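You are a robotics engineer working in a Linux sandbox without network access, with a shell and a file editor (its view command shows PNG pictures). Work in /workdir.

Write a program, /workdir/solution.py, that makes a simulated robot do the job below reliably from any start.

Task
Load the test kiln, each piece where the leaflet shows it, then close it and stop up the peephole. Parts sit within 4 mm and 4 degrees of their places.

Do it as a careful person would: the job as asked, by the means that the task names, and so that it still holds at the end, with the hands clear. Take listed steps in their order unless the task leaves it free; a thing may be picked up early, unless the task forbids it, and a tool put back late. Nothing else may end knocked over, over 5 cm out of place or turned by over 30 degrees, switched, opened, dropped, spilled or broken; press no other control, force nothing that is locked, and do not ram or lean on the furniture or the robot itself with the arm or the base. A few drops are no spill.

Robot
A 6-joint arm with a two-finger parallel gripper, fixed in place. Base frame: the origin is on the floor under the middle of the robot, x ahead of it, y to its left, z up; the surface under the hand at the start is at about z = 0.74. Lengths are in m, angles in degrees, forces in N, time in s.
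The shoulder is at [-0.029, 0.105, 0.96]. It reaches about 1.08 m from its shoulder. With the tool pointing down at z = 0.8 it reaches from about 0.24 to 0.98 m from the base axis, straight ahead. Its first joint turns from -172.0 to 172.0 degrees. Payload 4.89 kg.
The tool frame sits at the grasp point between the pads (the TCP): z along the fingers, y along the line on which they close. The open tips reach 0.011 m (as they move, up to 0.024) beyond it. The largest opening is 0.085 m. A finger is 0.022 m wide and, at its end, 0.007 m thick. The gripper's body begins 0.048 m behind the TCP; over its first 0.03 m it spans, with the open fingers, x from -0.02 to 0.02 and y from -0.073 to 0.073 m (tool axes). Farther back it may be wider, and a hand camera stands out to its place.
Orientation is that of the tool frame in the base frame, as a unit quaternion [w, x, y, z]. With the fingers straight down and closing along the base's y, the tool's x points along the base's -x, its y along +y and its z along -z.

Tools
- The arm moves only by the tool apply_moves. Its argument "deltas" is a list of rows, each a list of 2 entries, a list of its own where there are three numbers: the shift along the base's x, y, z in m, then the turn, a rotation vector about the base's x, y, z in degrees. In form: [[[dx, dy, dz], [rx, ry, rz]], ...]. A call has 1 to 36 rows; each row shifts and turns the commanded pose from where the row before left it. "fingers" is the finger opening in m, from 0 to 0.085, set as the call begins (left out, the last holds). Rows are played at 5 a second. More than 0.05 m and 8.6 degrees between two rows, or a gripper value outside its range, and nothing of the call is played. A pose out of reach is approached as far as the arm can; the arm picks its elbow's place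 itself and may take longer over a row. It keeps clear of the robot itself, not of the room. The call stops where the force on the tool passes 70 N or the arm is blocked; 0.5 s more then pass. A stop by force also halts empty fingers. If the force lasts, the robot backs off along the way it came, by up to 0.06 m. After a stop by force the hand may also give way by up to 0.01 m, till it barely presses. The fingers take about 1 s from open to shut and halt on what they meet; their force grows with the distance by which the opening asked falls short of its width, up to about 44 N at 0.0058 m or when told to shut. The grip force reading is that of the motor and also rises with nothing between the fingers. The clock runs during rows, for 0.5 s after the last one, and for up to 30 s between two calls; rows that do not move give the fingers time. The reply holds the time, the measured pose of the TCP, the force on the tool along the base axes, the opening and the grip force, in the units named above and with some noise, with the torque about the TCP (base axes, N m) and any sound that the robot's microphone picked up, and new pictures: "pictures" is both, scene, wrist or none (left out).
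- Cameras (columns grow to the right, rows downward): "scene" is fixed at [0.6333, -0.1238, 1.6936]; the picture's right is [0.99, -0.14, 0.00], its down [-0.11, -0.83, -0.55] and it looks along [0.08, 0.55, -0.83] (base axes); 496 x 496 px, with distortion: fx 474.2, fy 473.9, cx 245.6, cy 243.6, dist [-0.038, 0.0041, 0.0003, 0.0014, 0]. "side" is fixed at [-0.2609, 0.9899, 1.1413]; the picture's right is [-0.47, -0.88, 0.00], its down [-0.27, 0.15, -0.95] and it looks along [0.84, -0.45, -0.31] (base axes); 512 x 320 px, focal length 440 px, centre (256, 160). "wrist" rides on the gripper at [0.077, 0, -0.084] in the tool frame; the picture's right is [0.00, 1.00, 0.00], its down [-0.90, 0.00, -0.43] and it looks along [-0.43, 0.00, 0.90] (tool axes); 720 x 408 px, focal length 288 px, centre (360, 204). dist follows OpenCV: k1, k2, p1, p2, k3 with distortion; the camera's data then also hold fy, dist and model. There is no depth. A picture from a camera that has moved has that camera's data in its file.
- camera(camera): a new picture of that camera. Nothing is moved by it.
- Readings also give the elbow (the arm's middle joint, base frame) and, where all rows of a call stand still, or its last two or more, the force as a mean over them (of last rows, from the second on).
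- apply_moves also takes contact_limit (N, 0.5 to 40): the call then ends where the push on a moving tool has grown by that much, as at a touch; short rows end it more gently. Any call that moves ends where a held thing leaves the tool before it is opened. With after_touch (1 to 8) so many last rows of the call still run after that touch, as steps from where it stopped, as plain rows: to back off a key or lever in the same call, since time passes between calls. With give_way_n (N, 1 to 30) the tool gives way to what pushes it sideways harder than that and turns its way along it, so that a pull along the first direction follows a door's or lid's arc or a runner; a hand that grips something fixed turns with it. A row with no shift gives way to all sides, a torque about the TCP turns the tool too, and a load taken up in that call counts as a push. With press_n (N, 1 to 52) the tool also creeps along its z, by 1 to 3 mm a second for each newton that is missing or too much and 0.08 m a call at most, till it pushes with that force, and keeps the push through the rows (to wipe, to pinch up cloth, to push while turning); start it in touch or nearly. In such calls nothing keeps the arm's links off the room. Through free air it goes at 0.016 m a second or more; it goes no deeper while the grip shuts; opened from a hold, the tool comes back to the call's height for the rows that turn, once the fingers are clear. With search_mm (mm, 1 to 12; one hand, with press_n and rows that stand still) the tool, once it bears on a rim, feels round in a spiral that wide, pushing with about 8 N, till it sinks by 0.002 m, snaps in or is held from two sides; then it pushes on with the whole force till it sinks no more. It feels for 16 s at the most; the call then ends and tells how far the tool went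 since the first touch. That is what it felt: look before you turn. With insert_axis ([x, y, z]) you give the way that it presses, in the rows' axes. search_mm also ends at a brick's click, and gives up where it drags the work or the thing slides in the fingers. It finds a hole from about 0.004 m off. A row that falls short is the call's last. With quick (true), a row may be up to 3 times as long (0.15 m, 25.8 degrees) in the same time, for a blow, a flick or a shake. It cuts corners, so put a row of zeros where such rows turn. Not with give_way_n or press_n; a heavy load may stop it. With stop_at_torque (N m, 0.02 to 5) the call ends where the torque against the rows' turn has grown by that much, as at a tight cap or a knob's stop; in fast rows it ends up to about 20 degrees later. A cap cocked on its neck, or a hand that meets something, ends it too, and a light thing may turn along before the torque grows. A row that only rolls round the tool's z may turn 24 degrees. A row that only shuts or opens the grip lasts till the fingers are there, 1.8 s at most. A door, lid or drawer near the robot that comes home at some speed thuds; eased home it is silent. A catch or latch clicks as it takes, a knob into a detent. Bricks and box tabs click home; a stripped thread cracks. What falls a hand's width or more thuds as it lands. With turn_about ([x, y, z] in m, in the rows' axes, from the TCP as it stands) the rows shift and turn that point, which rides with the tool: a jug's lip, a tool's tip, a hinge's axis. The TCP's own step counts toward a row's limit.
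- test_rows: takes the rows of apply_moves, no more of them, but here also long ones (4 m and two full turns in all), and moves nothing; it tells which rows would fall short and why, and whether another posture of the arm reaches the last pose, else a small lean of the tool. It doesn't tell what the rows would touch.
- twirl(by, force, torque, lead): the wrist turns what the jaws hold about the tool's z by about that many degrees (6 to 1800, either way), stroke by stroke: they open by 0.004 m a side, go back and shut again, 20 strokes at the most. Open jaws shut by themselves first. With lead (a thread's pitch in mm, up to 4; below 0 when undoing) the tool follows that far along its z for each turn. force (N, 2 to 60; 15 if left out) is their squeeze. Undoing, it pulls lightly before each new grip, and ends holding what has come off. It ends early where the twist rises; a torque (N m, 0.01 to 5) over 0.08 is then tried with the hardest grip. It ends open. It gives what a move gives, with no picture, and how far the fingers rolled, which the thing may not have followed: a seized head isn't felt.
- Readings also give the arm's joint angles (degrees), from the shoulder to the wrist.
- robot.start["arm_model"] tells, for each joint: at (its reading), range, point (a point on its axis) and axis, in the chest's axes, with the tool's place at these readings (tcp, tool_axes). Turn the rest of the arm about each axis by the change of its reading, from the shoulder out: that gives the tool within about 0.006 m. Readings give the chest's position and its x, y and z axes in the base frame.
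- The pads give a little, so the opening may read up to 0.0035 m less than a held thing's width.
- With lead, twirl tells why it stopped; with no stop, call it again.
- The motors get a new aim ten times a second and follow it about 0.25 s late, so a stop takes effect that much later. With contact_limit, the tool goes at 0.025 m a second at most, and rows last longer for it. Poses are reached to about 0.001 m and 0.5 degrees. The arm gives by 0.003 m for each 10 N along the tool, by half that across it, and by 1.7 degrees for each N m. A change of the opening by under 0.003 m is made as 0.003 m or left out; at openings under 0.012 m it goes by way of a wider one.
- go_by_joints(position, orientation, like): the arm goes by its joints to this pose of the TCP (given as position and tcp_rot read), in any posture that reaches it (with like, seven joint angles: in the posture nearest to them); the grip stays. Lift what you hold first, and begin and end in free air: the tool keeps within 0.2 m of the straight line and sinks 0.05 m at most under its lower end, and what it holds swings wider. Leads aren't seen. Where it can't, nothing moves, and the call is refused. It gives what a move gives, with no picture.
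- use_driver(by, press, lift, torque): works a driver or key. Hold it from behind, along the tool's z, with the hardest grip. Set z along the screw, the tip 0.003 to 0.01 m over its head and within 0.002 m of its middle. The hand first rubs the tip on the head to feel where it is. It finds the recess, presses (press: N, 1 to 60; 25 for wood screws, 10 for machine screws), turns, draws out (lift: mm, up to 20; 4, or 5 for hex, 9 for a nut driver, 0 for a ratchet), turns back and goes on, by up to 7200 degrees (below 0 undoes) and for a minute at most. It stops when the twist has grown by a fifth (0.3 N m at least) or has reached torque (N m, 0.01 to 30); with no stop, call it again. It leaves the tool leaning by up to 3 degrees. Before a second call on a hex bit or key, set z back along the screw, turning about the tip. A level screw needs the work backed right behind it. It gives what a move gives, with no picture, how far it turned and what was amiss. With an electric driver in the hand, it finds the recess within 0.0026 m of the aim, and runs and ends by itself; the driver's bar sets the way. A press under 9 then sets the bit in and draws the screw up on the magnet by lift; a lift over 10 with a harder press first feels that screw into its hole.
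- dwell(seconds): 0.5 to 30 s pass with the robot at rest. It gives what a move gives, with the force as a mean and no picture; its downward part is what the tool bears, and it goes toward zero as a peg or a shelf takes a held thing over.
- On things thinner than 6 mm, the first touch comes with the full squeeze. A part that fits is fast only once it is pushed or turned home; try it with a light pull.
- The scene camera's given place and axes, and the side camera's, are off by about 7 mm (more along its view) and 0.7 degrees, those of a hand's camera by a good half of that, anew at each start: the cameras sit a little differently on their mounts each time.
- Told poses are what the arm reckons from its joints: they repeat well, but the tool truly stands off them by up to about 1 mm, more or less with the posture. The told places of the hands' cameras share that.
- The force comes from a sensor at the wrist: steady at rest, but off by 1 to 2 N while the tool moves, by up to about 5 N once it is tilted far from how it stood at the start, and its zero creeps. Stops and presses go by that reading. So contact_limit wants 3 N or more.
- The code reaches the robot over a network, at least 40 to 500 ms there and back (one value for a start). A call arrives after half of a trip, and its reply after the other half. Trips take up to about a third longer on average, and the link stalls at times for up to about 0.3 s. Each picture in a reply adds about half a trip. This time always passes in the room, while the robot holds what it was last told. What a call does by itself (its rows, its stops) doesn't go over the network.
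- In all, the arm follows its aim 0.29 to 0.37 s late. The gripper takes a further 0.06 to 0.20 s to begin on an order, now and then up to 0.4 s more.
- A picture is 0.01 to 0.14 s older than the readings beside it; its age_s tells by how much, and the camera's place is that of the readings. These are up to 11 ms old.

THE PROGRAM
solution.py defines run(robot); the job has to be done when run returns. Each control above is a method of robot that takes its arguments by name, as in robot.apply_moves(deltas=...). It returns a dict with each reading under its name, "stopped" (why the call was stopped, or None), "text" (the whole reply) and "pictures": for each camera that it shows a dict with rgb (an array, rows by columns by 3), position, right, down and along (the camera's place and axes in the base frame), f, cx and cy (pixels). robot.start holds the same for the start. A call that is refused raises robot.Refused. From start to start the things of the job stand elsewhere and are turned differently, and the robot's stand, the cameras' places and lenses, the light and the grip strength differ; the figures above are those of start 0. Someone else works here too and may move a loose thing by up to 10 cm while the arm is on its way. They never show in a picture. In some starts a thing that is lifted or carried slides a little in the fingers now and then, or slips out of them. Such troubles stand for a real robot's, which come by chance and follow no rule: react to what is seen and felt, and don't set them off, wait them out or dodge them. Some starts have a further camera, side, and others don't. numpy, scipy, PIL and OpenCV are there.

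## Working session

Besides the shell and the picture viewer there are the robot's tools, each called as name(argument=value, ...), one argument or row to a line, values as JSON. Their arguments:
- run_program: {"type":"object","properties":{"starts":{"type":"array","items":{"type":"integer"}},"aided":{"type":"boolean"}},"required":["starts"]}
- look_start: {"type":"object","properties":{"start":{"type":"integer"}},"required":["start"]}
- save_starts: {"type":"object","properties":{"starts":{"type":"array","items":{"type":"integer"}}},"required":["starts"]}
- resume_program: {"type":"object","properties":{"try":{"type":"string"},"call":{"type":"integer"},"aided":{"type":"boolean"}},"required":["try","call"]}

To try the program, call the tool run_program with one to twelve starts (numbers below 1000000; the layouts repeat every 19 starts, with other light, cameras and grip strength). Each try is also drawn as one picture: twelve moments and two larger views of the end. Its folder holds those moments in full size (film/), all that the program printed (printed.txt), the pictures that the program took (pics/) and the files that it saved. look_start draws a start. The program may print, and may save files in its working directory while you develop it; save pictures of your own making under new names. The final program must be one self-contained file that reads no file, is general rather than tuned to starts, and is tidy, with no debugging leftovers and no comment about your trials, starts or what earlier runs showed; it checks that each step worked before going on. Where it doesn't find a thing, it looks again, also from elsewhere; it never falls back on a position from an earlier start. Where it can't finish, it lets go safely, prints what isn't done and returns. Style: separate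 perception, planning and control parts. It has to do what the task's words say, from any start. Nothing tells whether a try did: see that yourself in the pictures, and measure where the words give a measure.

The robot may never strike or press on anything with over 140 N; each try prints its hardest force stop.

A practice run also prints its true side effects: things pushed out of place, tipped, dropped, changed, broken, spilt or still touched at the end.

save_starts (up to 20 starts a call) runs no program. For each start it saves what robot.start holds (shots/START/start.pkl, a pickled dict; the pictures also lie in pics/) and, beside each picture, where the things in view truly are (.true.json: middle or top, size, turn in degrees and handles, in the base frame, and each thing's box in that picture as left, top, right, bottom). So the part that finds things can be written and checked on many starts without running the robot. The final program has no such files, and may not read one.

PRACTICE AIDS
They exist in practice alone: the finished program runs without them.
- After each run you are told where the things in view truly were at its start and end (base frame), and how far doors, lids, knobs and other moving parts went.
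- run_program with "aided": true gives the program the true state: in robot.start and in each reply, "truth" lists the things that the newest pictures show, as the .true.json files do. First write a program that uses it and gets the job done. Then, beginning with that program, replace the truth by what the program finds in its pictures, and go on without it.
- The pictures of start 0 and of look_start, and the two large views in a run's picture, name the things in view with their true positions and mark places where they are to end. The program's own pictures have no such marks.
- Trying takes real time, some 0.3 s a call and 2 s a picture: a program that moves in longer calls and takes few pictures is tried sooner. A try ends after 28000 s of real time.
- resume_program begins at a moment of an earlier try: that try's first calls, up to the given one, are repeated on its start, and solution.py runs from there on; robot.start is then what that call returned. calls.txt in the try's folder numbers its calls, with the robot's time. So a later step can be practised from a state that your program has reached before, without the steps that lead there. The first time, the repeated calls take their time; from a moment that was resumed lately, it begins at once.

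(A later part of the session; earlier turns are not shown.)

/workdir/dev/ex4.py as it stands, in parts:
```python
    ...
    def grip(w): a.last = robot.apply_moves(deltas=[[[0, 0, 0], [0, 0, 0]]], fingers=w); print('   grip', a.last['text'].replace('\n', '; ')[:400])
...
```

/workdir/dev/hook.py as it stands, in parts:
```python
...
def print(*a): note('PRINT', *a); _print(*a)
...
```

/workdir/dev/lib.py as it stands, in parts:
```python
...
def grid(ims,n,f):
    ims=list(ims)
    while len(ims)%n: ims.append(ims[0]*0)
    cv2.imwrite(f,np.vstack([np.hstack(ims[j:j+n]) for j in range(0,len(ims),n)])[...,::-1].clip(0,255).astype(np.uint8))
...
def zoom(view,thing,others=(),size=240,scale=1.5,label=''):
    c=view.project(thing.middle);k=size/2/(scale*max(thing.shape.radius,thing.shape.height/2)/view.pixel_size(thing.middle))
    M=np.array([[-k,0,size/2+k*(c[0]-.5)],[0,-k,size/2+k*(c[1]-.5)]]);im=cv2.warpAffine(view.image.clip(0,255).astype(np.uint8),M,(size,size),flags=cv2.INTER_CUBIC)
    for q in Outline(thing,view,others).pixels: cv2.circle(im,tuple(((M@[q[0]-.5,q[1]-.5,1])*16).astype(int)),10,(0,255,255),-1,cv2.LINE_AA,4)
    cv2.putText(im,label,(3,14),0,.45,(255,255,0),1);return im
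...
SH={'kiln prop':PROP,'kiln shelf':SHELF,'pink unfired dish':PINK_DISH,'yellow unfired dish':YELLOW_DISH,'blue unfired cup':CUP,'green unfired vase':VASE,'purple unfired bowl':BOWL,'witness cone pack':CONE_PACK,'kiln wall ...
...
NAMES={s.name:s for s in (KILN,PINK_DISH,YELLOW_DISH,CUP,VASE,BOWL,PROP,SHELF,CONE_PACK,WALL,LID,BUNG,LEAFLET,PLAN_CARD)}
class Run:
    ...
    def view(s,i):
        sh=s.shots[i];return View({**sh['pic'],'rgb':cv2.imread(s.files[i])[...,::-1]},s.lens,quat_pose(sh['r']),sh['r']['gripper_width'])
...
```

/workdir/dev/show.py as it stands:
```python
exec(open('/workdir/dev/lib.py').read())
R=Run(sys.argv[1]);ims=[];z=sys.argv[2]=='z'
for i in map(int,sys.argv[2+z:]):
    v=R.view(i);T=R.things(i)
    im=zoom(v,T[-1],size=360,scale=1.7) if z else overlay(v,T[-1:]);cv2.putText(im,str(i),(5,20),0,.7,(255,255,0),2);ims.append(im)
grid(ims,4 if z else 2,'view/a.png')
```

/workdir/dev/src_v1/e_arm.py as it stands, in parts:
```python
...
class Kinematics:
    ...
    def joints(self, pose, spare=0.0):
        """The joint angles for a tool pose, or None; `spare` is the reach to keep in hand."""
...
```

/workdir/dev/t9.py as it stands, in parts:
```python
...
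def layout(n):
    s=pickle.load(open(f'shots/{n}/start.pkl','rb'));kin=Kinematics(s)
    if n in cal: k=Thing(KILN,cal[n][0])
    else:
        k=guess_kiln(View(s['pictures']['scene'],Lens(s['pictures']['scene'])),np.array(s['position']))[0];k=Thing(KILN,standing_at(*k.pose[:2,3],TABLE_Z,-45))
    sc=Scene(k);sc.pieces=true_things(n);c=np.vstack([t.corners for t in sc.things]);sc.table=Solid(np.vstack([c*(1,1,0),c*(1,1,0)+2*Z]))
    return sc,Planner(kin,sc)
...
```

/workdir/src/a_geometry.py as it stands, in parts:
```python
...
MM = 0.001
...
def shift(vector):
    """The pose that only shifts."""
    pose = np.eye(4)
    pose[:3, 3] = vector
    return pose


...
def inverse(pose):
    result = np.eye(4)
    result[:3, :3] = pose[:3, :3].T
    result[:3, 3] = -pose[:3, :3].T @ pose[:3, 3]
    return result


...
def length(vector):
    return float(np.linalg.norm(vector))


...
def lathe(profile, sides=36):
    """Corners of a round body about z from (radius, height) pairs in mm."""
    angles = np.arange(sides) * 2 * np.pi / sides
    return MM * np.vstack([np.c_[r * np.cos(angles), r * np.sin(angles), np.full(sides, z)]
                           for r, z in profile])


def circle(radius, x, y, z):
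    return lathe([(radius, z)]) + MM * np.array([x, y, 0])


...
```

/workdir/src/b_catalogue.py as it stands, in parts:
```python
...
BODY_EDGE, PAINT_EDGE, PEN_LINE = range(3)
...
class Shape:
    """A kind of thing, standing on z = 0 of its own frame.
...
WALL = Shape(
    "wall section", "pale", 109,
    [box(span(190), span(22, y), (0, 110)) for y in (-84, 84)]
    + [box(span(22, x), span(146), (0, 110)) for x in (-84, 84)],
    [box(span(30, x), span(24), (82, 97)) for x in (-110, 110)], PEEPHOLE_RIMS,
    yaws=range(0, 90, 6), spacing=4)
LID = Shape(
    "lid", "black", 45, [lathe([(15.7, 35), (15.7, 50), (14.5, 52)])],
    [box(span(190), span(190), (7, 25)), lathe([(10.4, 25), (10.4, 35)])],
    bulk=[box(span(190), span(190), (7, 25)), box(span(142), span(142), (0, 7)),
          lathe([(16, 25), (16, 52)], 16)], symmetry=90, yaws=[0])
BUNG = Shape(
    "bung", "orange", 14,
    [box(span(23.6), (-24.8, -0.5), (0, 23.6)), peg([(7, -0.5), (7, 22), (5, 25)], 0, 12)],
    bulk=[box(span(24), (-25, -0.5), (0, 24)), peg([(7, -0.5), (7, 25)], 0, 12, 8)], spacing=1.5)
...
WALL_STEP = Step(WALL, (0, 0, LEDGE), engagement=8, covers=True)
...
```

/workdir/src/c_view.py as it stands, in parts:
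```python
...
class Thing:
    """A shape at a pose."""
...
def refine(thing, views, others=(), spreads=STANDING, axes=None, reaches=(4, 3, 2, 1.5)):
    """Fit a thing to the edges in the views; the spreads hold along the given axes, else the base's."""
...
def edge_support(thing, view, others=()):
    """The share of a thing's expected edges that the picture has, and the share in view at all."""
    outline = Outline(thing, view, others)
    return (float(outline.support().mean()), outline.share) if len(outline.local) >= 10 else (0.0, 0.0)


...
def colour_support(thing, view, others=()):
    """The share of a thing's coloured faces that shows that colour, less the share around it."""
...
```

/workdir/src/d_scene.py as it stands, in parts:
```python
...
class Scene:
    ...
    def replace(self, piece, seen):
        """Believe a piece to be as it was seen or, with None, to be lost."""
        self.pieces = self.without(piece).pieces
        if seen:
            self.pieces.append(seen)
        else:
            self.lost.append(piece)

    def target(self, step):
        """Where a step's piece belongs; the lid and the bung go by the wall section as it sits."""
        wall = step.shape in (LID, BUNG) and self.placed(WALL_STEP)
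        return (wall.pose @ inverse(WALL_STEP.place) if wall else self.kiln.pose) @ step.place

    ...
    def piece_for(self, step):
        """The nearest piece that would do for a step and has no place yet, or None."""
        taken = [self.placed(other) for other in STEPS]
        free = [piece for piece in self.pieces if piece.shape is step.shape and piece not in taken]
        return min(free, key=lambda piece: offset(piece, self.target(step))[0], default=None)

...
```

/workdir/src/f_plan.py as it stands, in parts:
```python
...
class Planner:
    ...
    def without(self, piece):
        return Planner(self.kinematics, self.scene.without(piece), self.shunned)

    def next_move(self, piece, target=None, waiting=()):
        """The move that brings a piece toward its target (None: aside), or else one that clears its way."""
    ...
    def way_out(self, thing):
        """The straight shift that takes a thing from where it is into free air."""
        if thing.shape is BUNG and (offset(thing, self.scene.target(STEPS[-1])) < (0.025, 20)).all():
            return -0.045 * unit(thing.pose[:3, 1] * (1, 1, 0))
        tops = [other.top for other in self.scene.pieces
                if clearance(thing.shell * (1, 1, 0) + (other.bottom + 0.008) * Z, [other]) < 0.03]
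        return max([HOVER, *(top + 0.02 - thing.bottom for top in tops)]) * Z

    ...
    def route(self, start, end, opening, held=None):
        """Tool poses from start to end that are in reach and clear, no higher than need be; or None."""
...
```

```bash
cd /workdir && cat > dev/t11.py <<'E'
# estimates against the truth (aided runs)
exec(open('/workdir/dev/lib.py').read())
import collections
E=collections.defaultdict(list)
for run in sys.argv[1:]:
    R=Run(run);k=R.scene[0].pose;own=collections.defaultdict(list)
    for n in R.notes:
        if n[3] and R.shots[n[1]]['truth']:
            t=Thing(NAMES[n[3][0]],n[3][1]);T=[x for x in R.shots[n[1]]['truth'] if SH.get(x['name']) is t.shape]
            if not T: continue
            x=min(T,key=lambda x:length(x['centre']-t.middle));d=(t.middle-x['centre'])@k[:3,:3]/MM
            kind=n[2].split()[0]+('+' if n[2].startswith(('sight','review')) and t.bottom>k[2,3]+.02 else '')
            if length(d)<15: own[kind,t.shape.name].append(d)
    m=np.median(np.vstack([d for kk,v in own.items() if kk[0]=='sight+' for d in v]),0);print(run,'bias',m.round(1))
    for kk,v in own.items(): E[kk]+=[d-m for d in v]
for kk in sorted(E): a=np.array(E[kk]);print(kk,len(a),a.mean(0).round(1),a.std(0).round(1),np.abs(a).max(0).round(1))
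E
python dev/t11.py 014_start{0,3,9,10}; sed -n '1,3p;/yellow dish/,/placed yellow/p' runs/014_start3/notes.txt | head -24 | cut -c1-140; grep -B4 -A8 "no clear way" runs/014_start3/notes.txt | cut -c1-140; python dev/show.py 014_start3 1 4 15 16
```

```text
014_start0 bias [ 0.3 -0.1 -0.8]
014_start3 bias [ 0.3  0.1 -1. ]
014_start9 bias [-0.8  0.3 -0.8]
014_start10 bias [-0.3 -0.5 -0.9]
('found', 'blue cup') 5 [-0.2  0.3 -0. ] [0.3 0.3 0.1] [0.7 0.6 0.1]
('found', 'bung') 4 [-0.3 -0.2  0.1] [0.2 0.1 0.3] [0.7 0.4 0.6]
('found', 'cone pack') 4 [0.4 0.2 0. ] [0.7 0.5 0.3] [1.4 0.8 0.4]
('found', 'green vase') 5 [-0.2 -0.2  0. ] [0.2 0.1 0.3] [0.4 0.3 0.4]
('found', 'lid') 4 [ 0.4  0.  -0.2] [0.4 0.3 0.4] [1.  0.4 0.9]
('found', 'pink dish') 4 [-0.  -0.1  0.2] [0.3 0.5 0.1] [0.4 0.7 0.4]
('found', 'prop') 8 [-0.3 -0.2  0.1] [0.4 0.3 0.4] [0.8 0.6 0.7]
('found', 'purple bowl') 4 [-0.1 -0.   0.3] [0.6 0.4 0.1] [0.9 0.6 0.5]
('found', 'shelf') 11 [-0.1 -0.2  0.9] [0.4 0.5 0.3] [0.9 1.2 1.4]
('found', 'wall section') 4 [ 0.1 -0.6  0.2] [0.4 0.7 0.5] [0.8 1.2 1. ]
('found', 'yellow dish') 5 [-0.4 -0.2  0.2] [0.4 0.5 0.2] [0.8 1.  0.5]
('hold', 'blue cup') 12 [0.3 0.1 0.1] [0.3 0.4 0.3] [1.  1.  0.7]
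('hold', 'cone pack') 12 [-0.1  0.1  0.3] [0.3 0.5 0.5] [0.7 1.2 1. ]
('hold', 'green vase') 16 [-0.3 -1.1  1.4] [0.3 0.4 0.3] [1.  1.9 1.9]
('hold', 'lid') 2 [ 0.9  0.3 -0.5] [0.  0.  0.2] [0.9 0.3 0.8]
('hold', 'pink dish') 8 [-0.3 -0.6  1.2] [0.4 0.4 0.3] [0.8 1.2 1.6]
('hold', 'prop') 18 [ 0.2  0.1 -0.7] [0.7 0.5 0.5] [1.4 1.  2.2]
('hold', 'purple bowl') 12 [-0.2 -1.   1.4] [0.9 1.2 1. ] [2.8 4.4 3.9]
('hold', 'shelf') 21 [-0.   0.1  0.2] [0.4 0.5 0.5] [0.9 1.1 1. ]
('hold', 'wall section') 10 [-0.3 -0.3  0.7] [1.7 1.  0.6] [4.7 3.  1.9]
('hold', 'yellow dish') 8 [-0.8 -0.7  1.2] [0.5 0.6 0.3] [1.3 1.6 1.6]
('review', 'bung') 17 [ 2.3 -0.5 -1.7] [2.9 0.8 1.7] [9.2 2.1 3.3]
('review', 'cone pack') 2 [ 1.2 -0.4 -1. ] [1.1 0.2 0.7] [2.2 0.6 1.7]
('review', 'green vase') 1 [ 1.4 -0.  -0.3] [0. 0. 0.] [1.4 0.  0.3]
('review', 'shelf') 2 [ 1.2 -0.5  0.7] [0.2 0.2 0.5] [1.4 0.7 1.2]
('review+', 'blue cup') 2 [-0.1 -0.3  0.3] [0.4 0.2 0.1] [0.5 0.6 0.4]
('review+', 'cone pack') 2 [ 0.6 -0.8 -0.2] [0.3 0.5 0.2] [0.9 1.3 0.4]
('review+', 'pink dish') 5 [-0.2 -0.2  0.1] [0.2 0.6 0. ] [0.4 0.8 0.2]
('review+', 'prop') 26 [ 0.1  0.1 -0.2] [2.6 0.3 0.5] [10.4  1.   1.6]
('review+', 'purple bowl') 7 [-0.2 -0.3  0. ] [0.4 0.3 0.6] [0.9 0.7 1.4]
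('review+', 'shelf') 22 [0.  0.5 0.6] [0.3 0.4 0.4] [0.6 1.1 1.2]
('review+', 'yellow dish') 3 [-0. -0.  0.] [0.3 0.3 0. ] [0.4 0.4 0.1]
('sight', 'blue cup') 7 [0.1 0.2 0. ] [0.4 0.4 0.1] [0.7 1.  0.1]
('sight', 'cone pack') 6 [-0.3  0.1 -0.3] [0.5 0.5 0.7] [0.8 0.8 1.7]
('sight', 'green vase') 7 [-0.2 -0.2  0.1] [0.2 0.2 0.3] [0.4 0.6 0.5]
('sight', 'lid') 2 [ 0.7  0.5 -0.6] [0.4 0.  0. ] [1.1 0.5 0.6]
('sight', 'pink dish') 4 [-0.1 -0.2  0.3] [0.3 0.5 0.1] [0.4 0.8 0.5]
('sight', 'prop') 8 [-0.  -0.2 -0.1] [0.3 0.6 0.3] [0.5 1.2 0.6]
('sight', 'purple bowl') 6 [-0.  -0.1  0.3] [0.1 0.3 0.1] [0.3 0.5 0.5]
('sight', 'shelf') 11 [0.  0.2 0.7] [0.4 0.4 0.1] [0.7 0.6 1. ]
('sight', 'wall section') 7 [-0.1  0.   0.3] [0.5 0.3 0.2] [0.9 0.7 0.7]
('sight', 'yellow dish') 5 [-0.5 -0.1  0.3] [0.3 0.4 0.2] [0.9 0.6 0.6]
('sight+', 'blue cup') 6 [ 0.1  0.  -0.1] [0.5 0.4 0.1] [0.8 0.7 0.3]
('sight+', 'cone pack') 6 [-0.  -0.1 -0.3] [0.2 0.1 0.1] [0.6 0.3 0.4]
('sight+', 'green vase') 10 [-0.1  0.1 -0.1] [0.3 0.2 0.1] [0.7 0.4 0.2]
('sight+', 'pink dish') 4 [0.1 0.  0.1] [0.2 0.4 0. ] [0.3 0.7 0.2]
('sight+', 'prop') 10 [-0.1 -0.  -0.1] [0.3 0.3 0.5] [0.6 0.7 1.6]
('sight+', 'purple bowl') 6 [ 0.1 -0.1 -0.2] [0.3 0.3 0.2] [0.6 0.6 0.4]
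('sight+', 'shelf') 10 [-0.1  0.3  0.4] [0.3 0.4 0.3] [0.4 1.1 0.7]
('sight+', 'wall section') 3 [ 0.3 -0.1  0.3] [0.3 0.1 0.3] [0.8 0.2 0.5]
('sight+', 'yellow dish') 4 [-0.   0.   0.1] [0.2 0.3 0.1] [0.4 0.4 0.2]
2 p0 kiln [0.8]
10 p4 calibrated [0.8, 0.15, 0.87, 0.91, 0.16]
22 p10 found wall section 0.72 [-0.39   0.145  0.056] 0
22 p10 found yellow dish 0.86 [ 0.163 -0.188  0.011] 0
22 p10 found green vase 0.68 [0.188 0.053 0.021] 0
22 p10 found blue cup 0.81 [ 0.258 -0.151  0.019] 0
22 p10 survey [0.6082 0.5941 0.739 ] -44.96 11 13 2
22 p10 move pink dish 0.6 0.0 [ 30.  36. 102. 139.  90.  24.] 
24 p11 sight pink dish 0.89 [0.0004 0.0001]
28 p11 grip 42.3 21.5 [0.0, -1.2, 0.5] [-0.1 -0.  -0. ]
29 p12 hold pink dish 0.72 0.83 [ 0.8 -0.2 -1. ] [-0.   0.5 -0. ] 
32 p13 hold pink dish 0.77 0.77
35 p13 touch 0.4 [-0.4, 0.3, 0.8] 42.3 [ 0.2 -0.1  0.4]
39 p14 sight pink dish 0.82 [0.0006 0.    ]
39 p14 placed pink dish [0.6 0. ]
39 p14 move yellow dish 1.1 0.0 [ 21.  37. 101. 138.  90.  -5.] 
41 p15 sight yellow dish 0.9 [0.0004 0.    ]
45 p15 PRINT yellow dish: the fingers met something
49 p17 found yellow dish 0.87 [ 0.11  -0.174  0.011] 0
49 p17 review cone pack 0.69 0.82 [0.0015 0.9249]
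49 p17 move yellow dish 1.0 0.0 [ 26.  38. 100. 137.  90.  -4.] 
51 p18 sight yellow dish 0.9 [0.0006 0.    ]
55 p18 grip 43.2 24.1 [-0.5, -0.7, 0.4] [-0.  -0.2  0.2]
56 p19 hold yellow dish 0.63 0.81 [ 1.2 -0.1 -0.8] [-0.   0.7 -0. ] 
210 p57 move wall section 12.4 2.5 [ 62.  75.  25. 127.  76. 155.] relay
212 p58 sight wall section 0.82 [0.0012 0.1853]
216 p58 grip 21.9 27.5 [-0.4, -0.1, 0.7] [ 0.4 -0.5  0.2]
217 p59 hold wall section 0.55 0.72 [-0.3 -0.2  0.6] [-0.2  0.  -0.1] 
218 p59 PRINT wall section: there is no clear way
222 p60 hold wall section 0.5 0.72 [-0.3 -0.5  0.9] [ 0.4 -0.   0.2] SLID
225 p60 touch 0.5 [-2.2, -0.5, -2.4] 21.9 [-0.3 -0.   0.5]
229 p61 sight wall section 0.79 [0.0008 0.019 ]
233 p63 review prop 0.64 0.79 [2.0000e-04 1.3844e+00]
233 p63 review shelf 0.43 0.43 [0. 0.]
233 p63 move wall section 7.9 0.2 [ 57.  69.  26.  95.  80. -93.] relay
235 p64 sight wall section 0.77 [0.0007 0.1678]
239 p64 grip 21.9 27.2 [-0.3, -0.2, 0.2] [-0.2 -0.2 -0.8]
```

View /workdir/view/a.png

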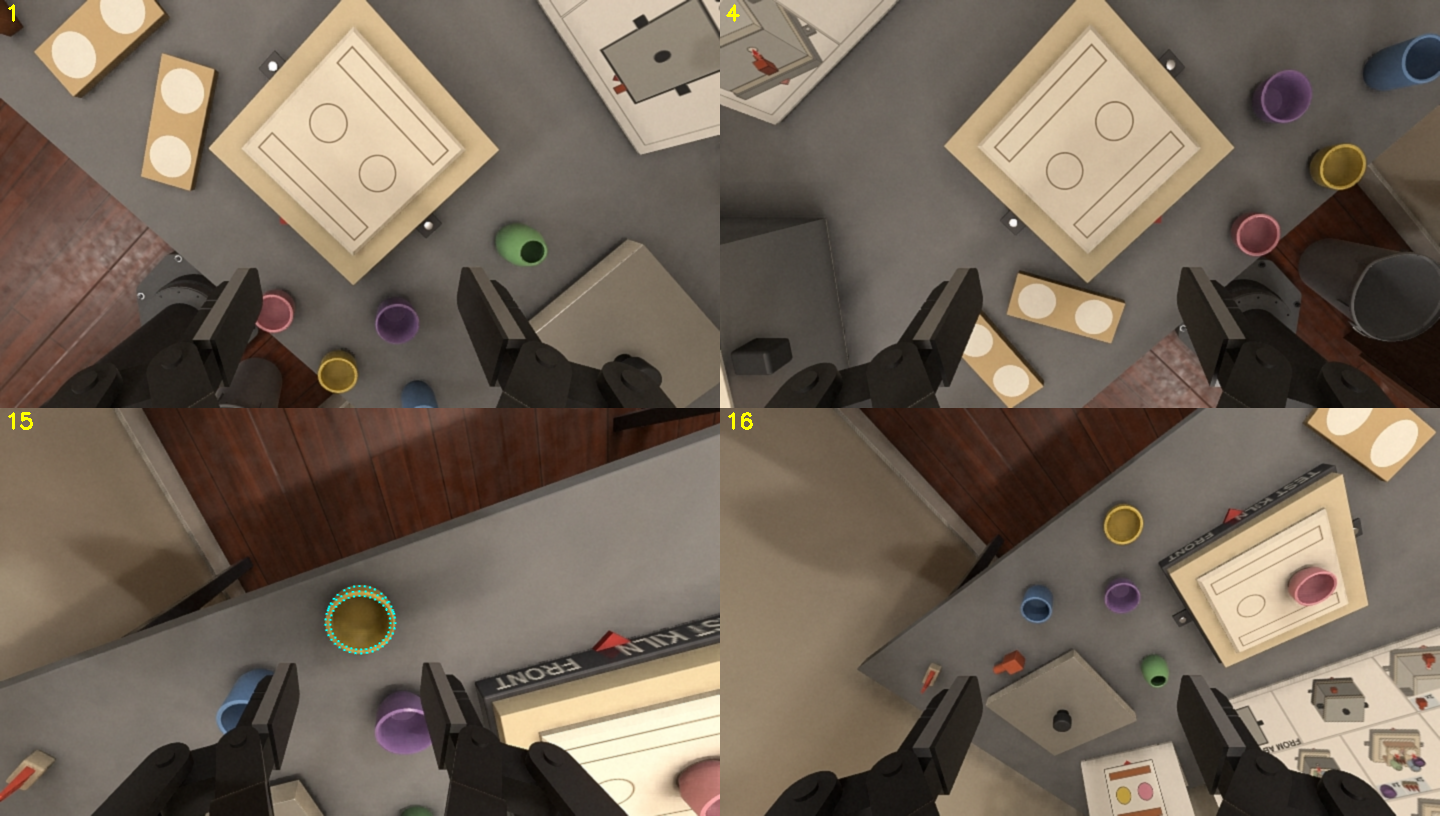

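```bash
cd /workdir && cat > dev/t12.py <<'E'
exec(open('/workdir/dev/lib.py').read())
import collections
E=collections.defaultdict(list)
for run in sys.argv[1:]:
    R=Run(run)
    for n in R.notes:
        if n[3] and n[2].startswith('sight'):
            t=Thing(NAMES[n[3][0]],n[3][1]);v=R.view(n[1]);e,c=edge_support(t,v)[0],colour_support(t,v)
            if e*c>.15: E[t.shape.name].append((e,c,run[-2:]+'p%d'%n[1]))
for k,v in E.items():
    e=np.array([x[0] for x in v]);c=np.array([x[1] for x in v]);print(f'{k:14s} n{len(v)} edge min {e.min():.2f} {v[e.argmin()][2]} med {np.median(e):.2f}  colour min {c.min():.2f} {v[c.argmin()][2]} med {np.median(c):.2f}')
E
python dev/t12.py 014_start{0,3,9,10} 010_start{1,2,4,6,7,8}; grep -E "sight (purple|green)" runs/014_start9/notes.txt | head -8;  python - <<'E'
exec(open('/workdir/dev/t9.py').read())
sc,P=layout(3);sc.pieces=[p for p in sc.pieces if p.shape in (WALL,LID,BUNG)];w=sc.piece_for(WALL_STEP)
m=P.next_move(w,sc.target(WALL_STEP));Q=P.without(w);e=Thing(WALL,m.target);a,b=shift(Q.way_out(w))@m.pick,shift(Q.way_out(e))@m.target@m.grip.tool
print(m.cost,m.grip.cost,P.kinematics.joints(a),P.kinematics.joints(b),a[:3,3],b[:3,3],Q.route(a,b,.022,Thing(WALL,inverse(m.grip.tool))) is not None)
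E
python dev/show.py 014_start9 z 55 58 95 105 57 56 43 46
```

```text
pink dish      n24 edge min 0.54 t4p11 med 0.79  colour min 1.00 t0p11 med 1.00
yellow dish    n21 edge min 0.31 t7p21 med 0.77  colour min 0.99 t6p15 med 1.00
prop           n39 edge min 0.17 t2p26 med 0.80  colour min 1.00 t0p19 med 1.00
shelf          n47 edge min 0.26 t7p38 med 0.87  colour min 0.64 t9p72 med 0.91
green vase     n29 edge min 0.30 t2p35 med 0.68  colour min 0.89 t4p35 med 0.90
blue cup       n25 edge min 0.31 t7p46 med 0.85  colour min 0.77 t9p64 med 0.97
cone pack      n24 edge min 0.39 t7p50 med 0.75  colour min 0.76 t7p50 med 1.00
purple bowl    n24 edge min 0.51 t4p50 med 0.61  colour min 0.83 t9p55 med 1.00
wall section   n24 edge min 0.18 t6p51 med 0.70  colour min 0.93 t7p58 med 1.00
lid            n21 edge min 0.34 t7p67 med 0.71  colour min 0.73 t7p72 med 0.98
bung           n14 edge min 0.24 t7p85 med 0.54  colour min 0.70 t2p64 med 0.98
151 p43 sight green vase 0.7 [0.0003 0.0001]
166 p46 sight green vase 0.68 [0.0009 0.0003]
202 p55 sight purple bowl 0.64 [0.0006 0.0001]
217 p58 sight purple bowl 0.73 [0.001  0.0001]
240 p65 sight purple bowl 0.64 [0.0004 0.0002]
255 p68 sight purple bowl 0.66 [0.001 0.   ]
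274 p73 sight green vase 0.68 [0.0002 0.    ]
289 p76 sight green vase 0.72 [0.0006 0.    ]
11.487821290949295 2.45 [ 62.50111375  73.11445216  18.26548723 118.49788411  76.65195639
 155.73401051] [50.62787631 67.48746114 15.97743315 55.08097481 79.85449847 18.0558916 ] [0.351      0.97013805 0.90995705] [0.40354952 0.69701489 0.91018759] True
```

View /workdir/view/a.png

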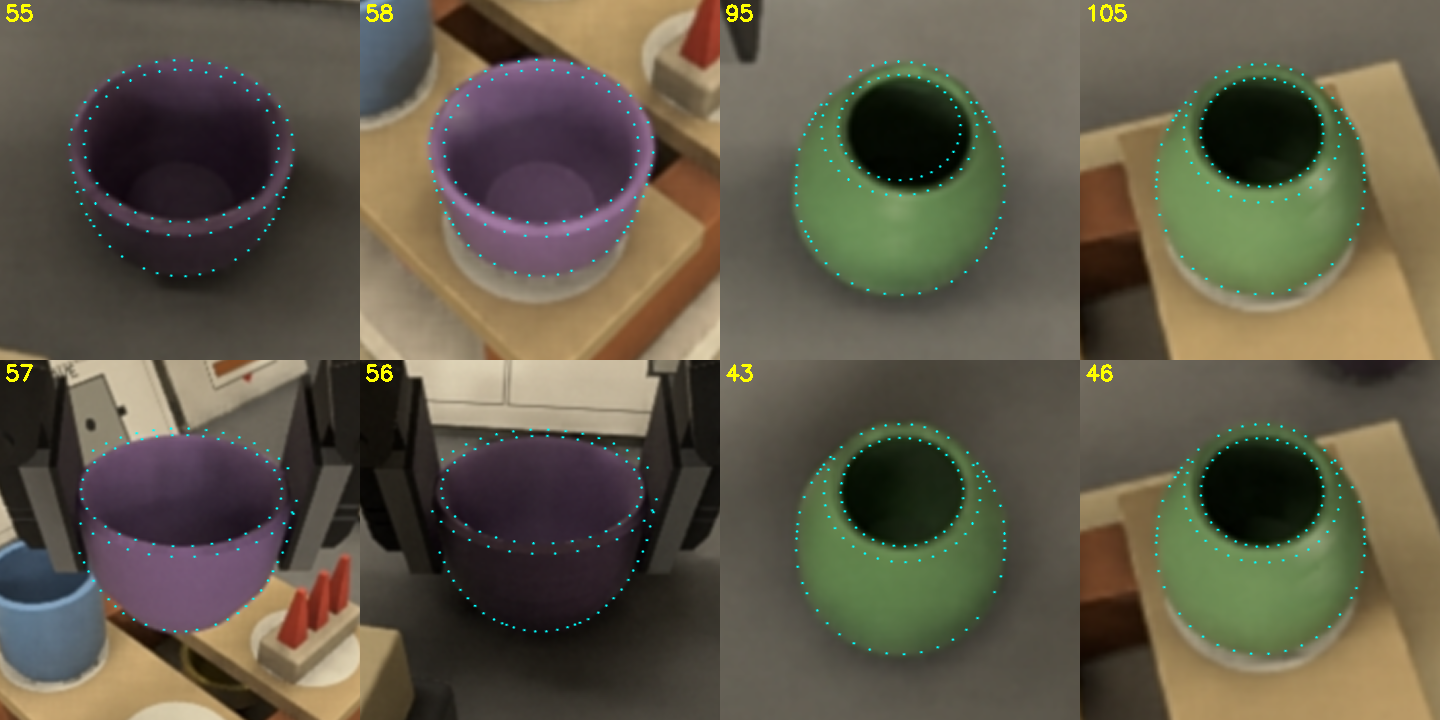

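```bash
cd /workdir && cat > dev/t13.py <<'E'
exec(open('/workdir/dev/lib.py').read())
import collections
D=collections.defaultdict(list)
for run in ('014_start0','014_start3','014_start9','014_start10'):
    R=Run(run)
    for n in R.notes:
        if n[3] and n[2].startswith(('sight','hold')) and NAMES[n[3][0]].symmetry==0 and n[1]<60 and n[3][1][2,2]>.999: D[n[3][0].replace('yellow','pink')].append((R.view(n[1]),n[3][1],n[2][0]=='h'))
M={'pink dish':(lambda p:([(14,0),(17.5,3),(20,7),(21.6+p[5],13),(p[0],22+p[4]-p[1]),(p[0]-p[1],22+p[4])],p[2],22+p[3]),[22,.8,19,0,0,0]),
'blue cup':(lambda p:([(16,0),(18.7,3),(20+p[5],8),(p[0],38+p[4]-p[1]),(p[0]-p[1],38+p[4])],p[2],38+p[3]),[20,.8,17,0,0,0]),
'green vase':(lambda p:([(14,0),(17.5+p[5],4),(20+p[5],10),(21+p[5],18),(19.8+p[5],28),(17+p[5],36),(p[0]+.4,42+p[4]-p[1]),(p[0]-p[1],42+p[4])],p[2],42+p[3]),[14,.8,11,0,0,0]),
'purple bowl':(lambda p:([(14,0),(17.5+p[5],4),(20.5+p[5],10),(22.5+p[5],18),(p[0],28+p[4]-p[1]),(p[0]-p[1],28+p[4])],p[2],28+p[3]),[23,.8,20,0,0,0])}
for name in sys.argv[1:]:
    f,p=M[name];data=D[name][::2 if len(D[name])>20 else 1]
    def score(sh): 
        return np.array([edge_support(refine(Thing(sh,T),[v],(),np.array([2,2,.3 if not h else 1,.01,.01,.01]),reaches=(2,1.5)),v)[0] for v,T,h in data])
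    def mk(p):
        prof,m,z=f(p);return Shape(name,'pink',10,[lathe(prof)],markings=[(circle(m,0,0,z),Z,PAINT_EDGE)],symmetry=0)
    s0=score(NAMES[name]);p=np.array(p,float);best=score(mk(p)).mean()
    for st in (.6,.3,.3):
        for i in range(len(p)):
            for sg in (1,-1):
                q=p.copy();q[i]+=sg*st
                if q[1]<.2: continue
                s=score(mk(q)).mean()
                if s>best+.002: best,p=s,q;break
    s=score(mk(p));print(name,len(data),s0.mean().round(2),s0.min().round(2),'->',s.mean().round(2),s.min().round(2),np.round(f(p)[0],1).tolist(),np.round(f(p)[1:],1),flush=True)
E
export OMP_NUM_THREADS=1 OPENBLAS_NUM_THREADS=1; (python dev/t13.py "pink dish" "blue cup" & python dev/t13.py "green vase" "purple bowl"; wait)
```

```text
pink dish 17 0.82 0.69 -> 0.81 0.76 [[14.0, 0.0], [17.5, 3.0], [20.0, 7.0], [21.6, 13.0], [22.3, 22.1], [21.8, 22.6]] [19.  22.3]
green vase 20 0.7 0.65 -> 0.81 0.78 [[14.0, 0.0], [17.5, 4.0], [20.0, 10.0], [21.0, 18.0], [19.8, 28.0], [17.0, 36.0], [14.4, 41.2], [13.2, 42.0]] [11. 42.]
blue cup 16 0.85 0.75 -> 0.86 0.82 [[16.0, 0.0], [18.7, 3.0], [20.3, 8.0], [20.3, 37.5], [19.8, 38.0]] [17. 38.]
purple bowl 16 0.61 0.5 -> 0.62 0.52 [[14.0, 0.0], [17.8, 4.0], [20.8, 10.0], [22.8, 18.0], [23.0, 27.8], [22.8, 28.0]] [20.6 28. ]
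```

```bash
cd /workdir && cat > dev/t14.py <<'E'
import sys;sys.argv=sys.argv[:1]
exec(open('/workdir/dev/t13.py').read())
data=D['purple bowl']
def mk(prof,m,z): return Shape('b','pink',10,[lathe(prof)],markings=[(circle(m,0,0,z),Z,PAINT_EDGE)],symmetry=0)
def score(sh): return np.array([edge_support(refine(Thing(sh,T),[v],(),np.array([2,2,.3 if not h else 1.5,.01,.01,.01]),reaches=(3,2,1.5)),v)[0] for v,T,h in data])
res=[]
for r,c,m,h,b in itertools.product((22.6,23.1),(.7,1.3),(19.8,20.5),(27.3,28,28.6),(0,.5)):
    s=score(mk([(14+b,0),(17.5+b,4),(20.5+b,10),(min(22.3+b,r),18),(r,h-c),(r-c,h)],m,h));res.append((s.mean().round(3),s.min().round(2),r,c,m,h,b))
for x in sorted(res,reverse=True)[:6]: print(*x)
_,_,r,c,m,h,b=max(res);sh=mk([(14+b,0),(17.5+b,4),(20.5+b,10),(min(22.3+b,r),18),(r,h-c),(r-c,h)],m,h);ims=[]
for v,T,hh in data[::2]:
    t=refine(Thing(sh,T),[v],(),np.array([2,2,.3 if not hh else 1.5,.01,.01,.01]),reaches=(3,2,1.5));ims.append(zoom(v,t,size=360,scale=1.3,label='%.2f'%edge_support(t,v)[0]))
grid(ims,4,'view/a.png')
E
python dev/t14.py
```

```text
0.621 0.55 23.1 0.7 20.5 28.6 0
0.617 0.53 23.1 0.7 20.5 28 0
0.609 0.51 23.1 0.7 20.5 28 0.5
0.605 0.51 23.1 0.7 20.5 28.6 0.5
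0.602 0.53 23.1 0.7 20.5 27.3 0.5
0.593 0.5 23.1 1.3 20.5 28.6 0
```

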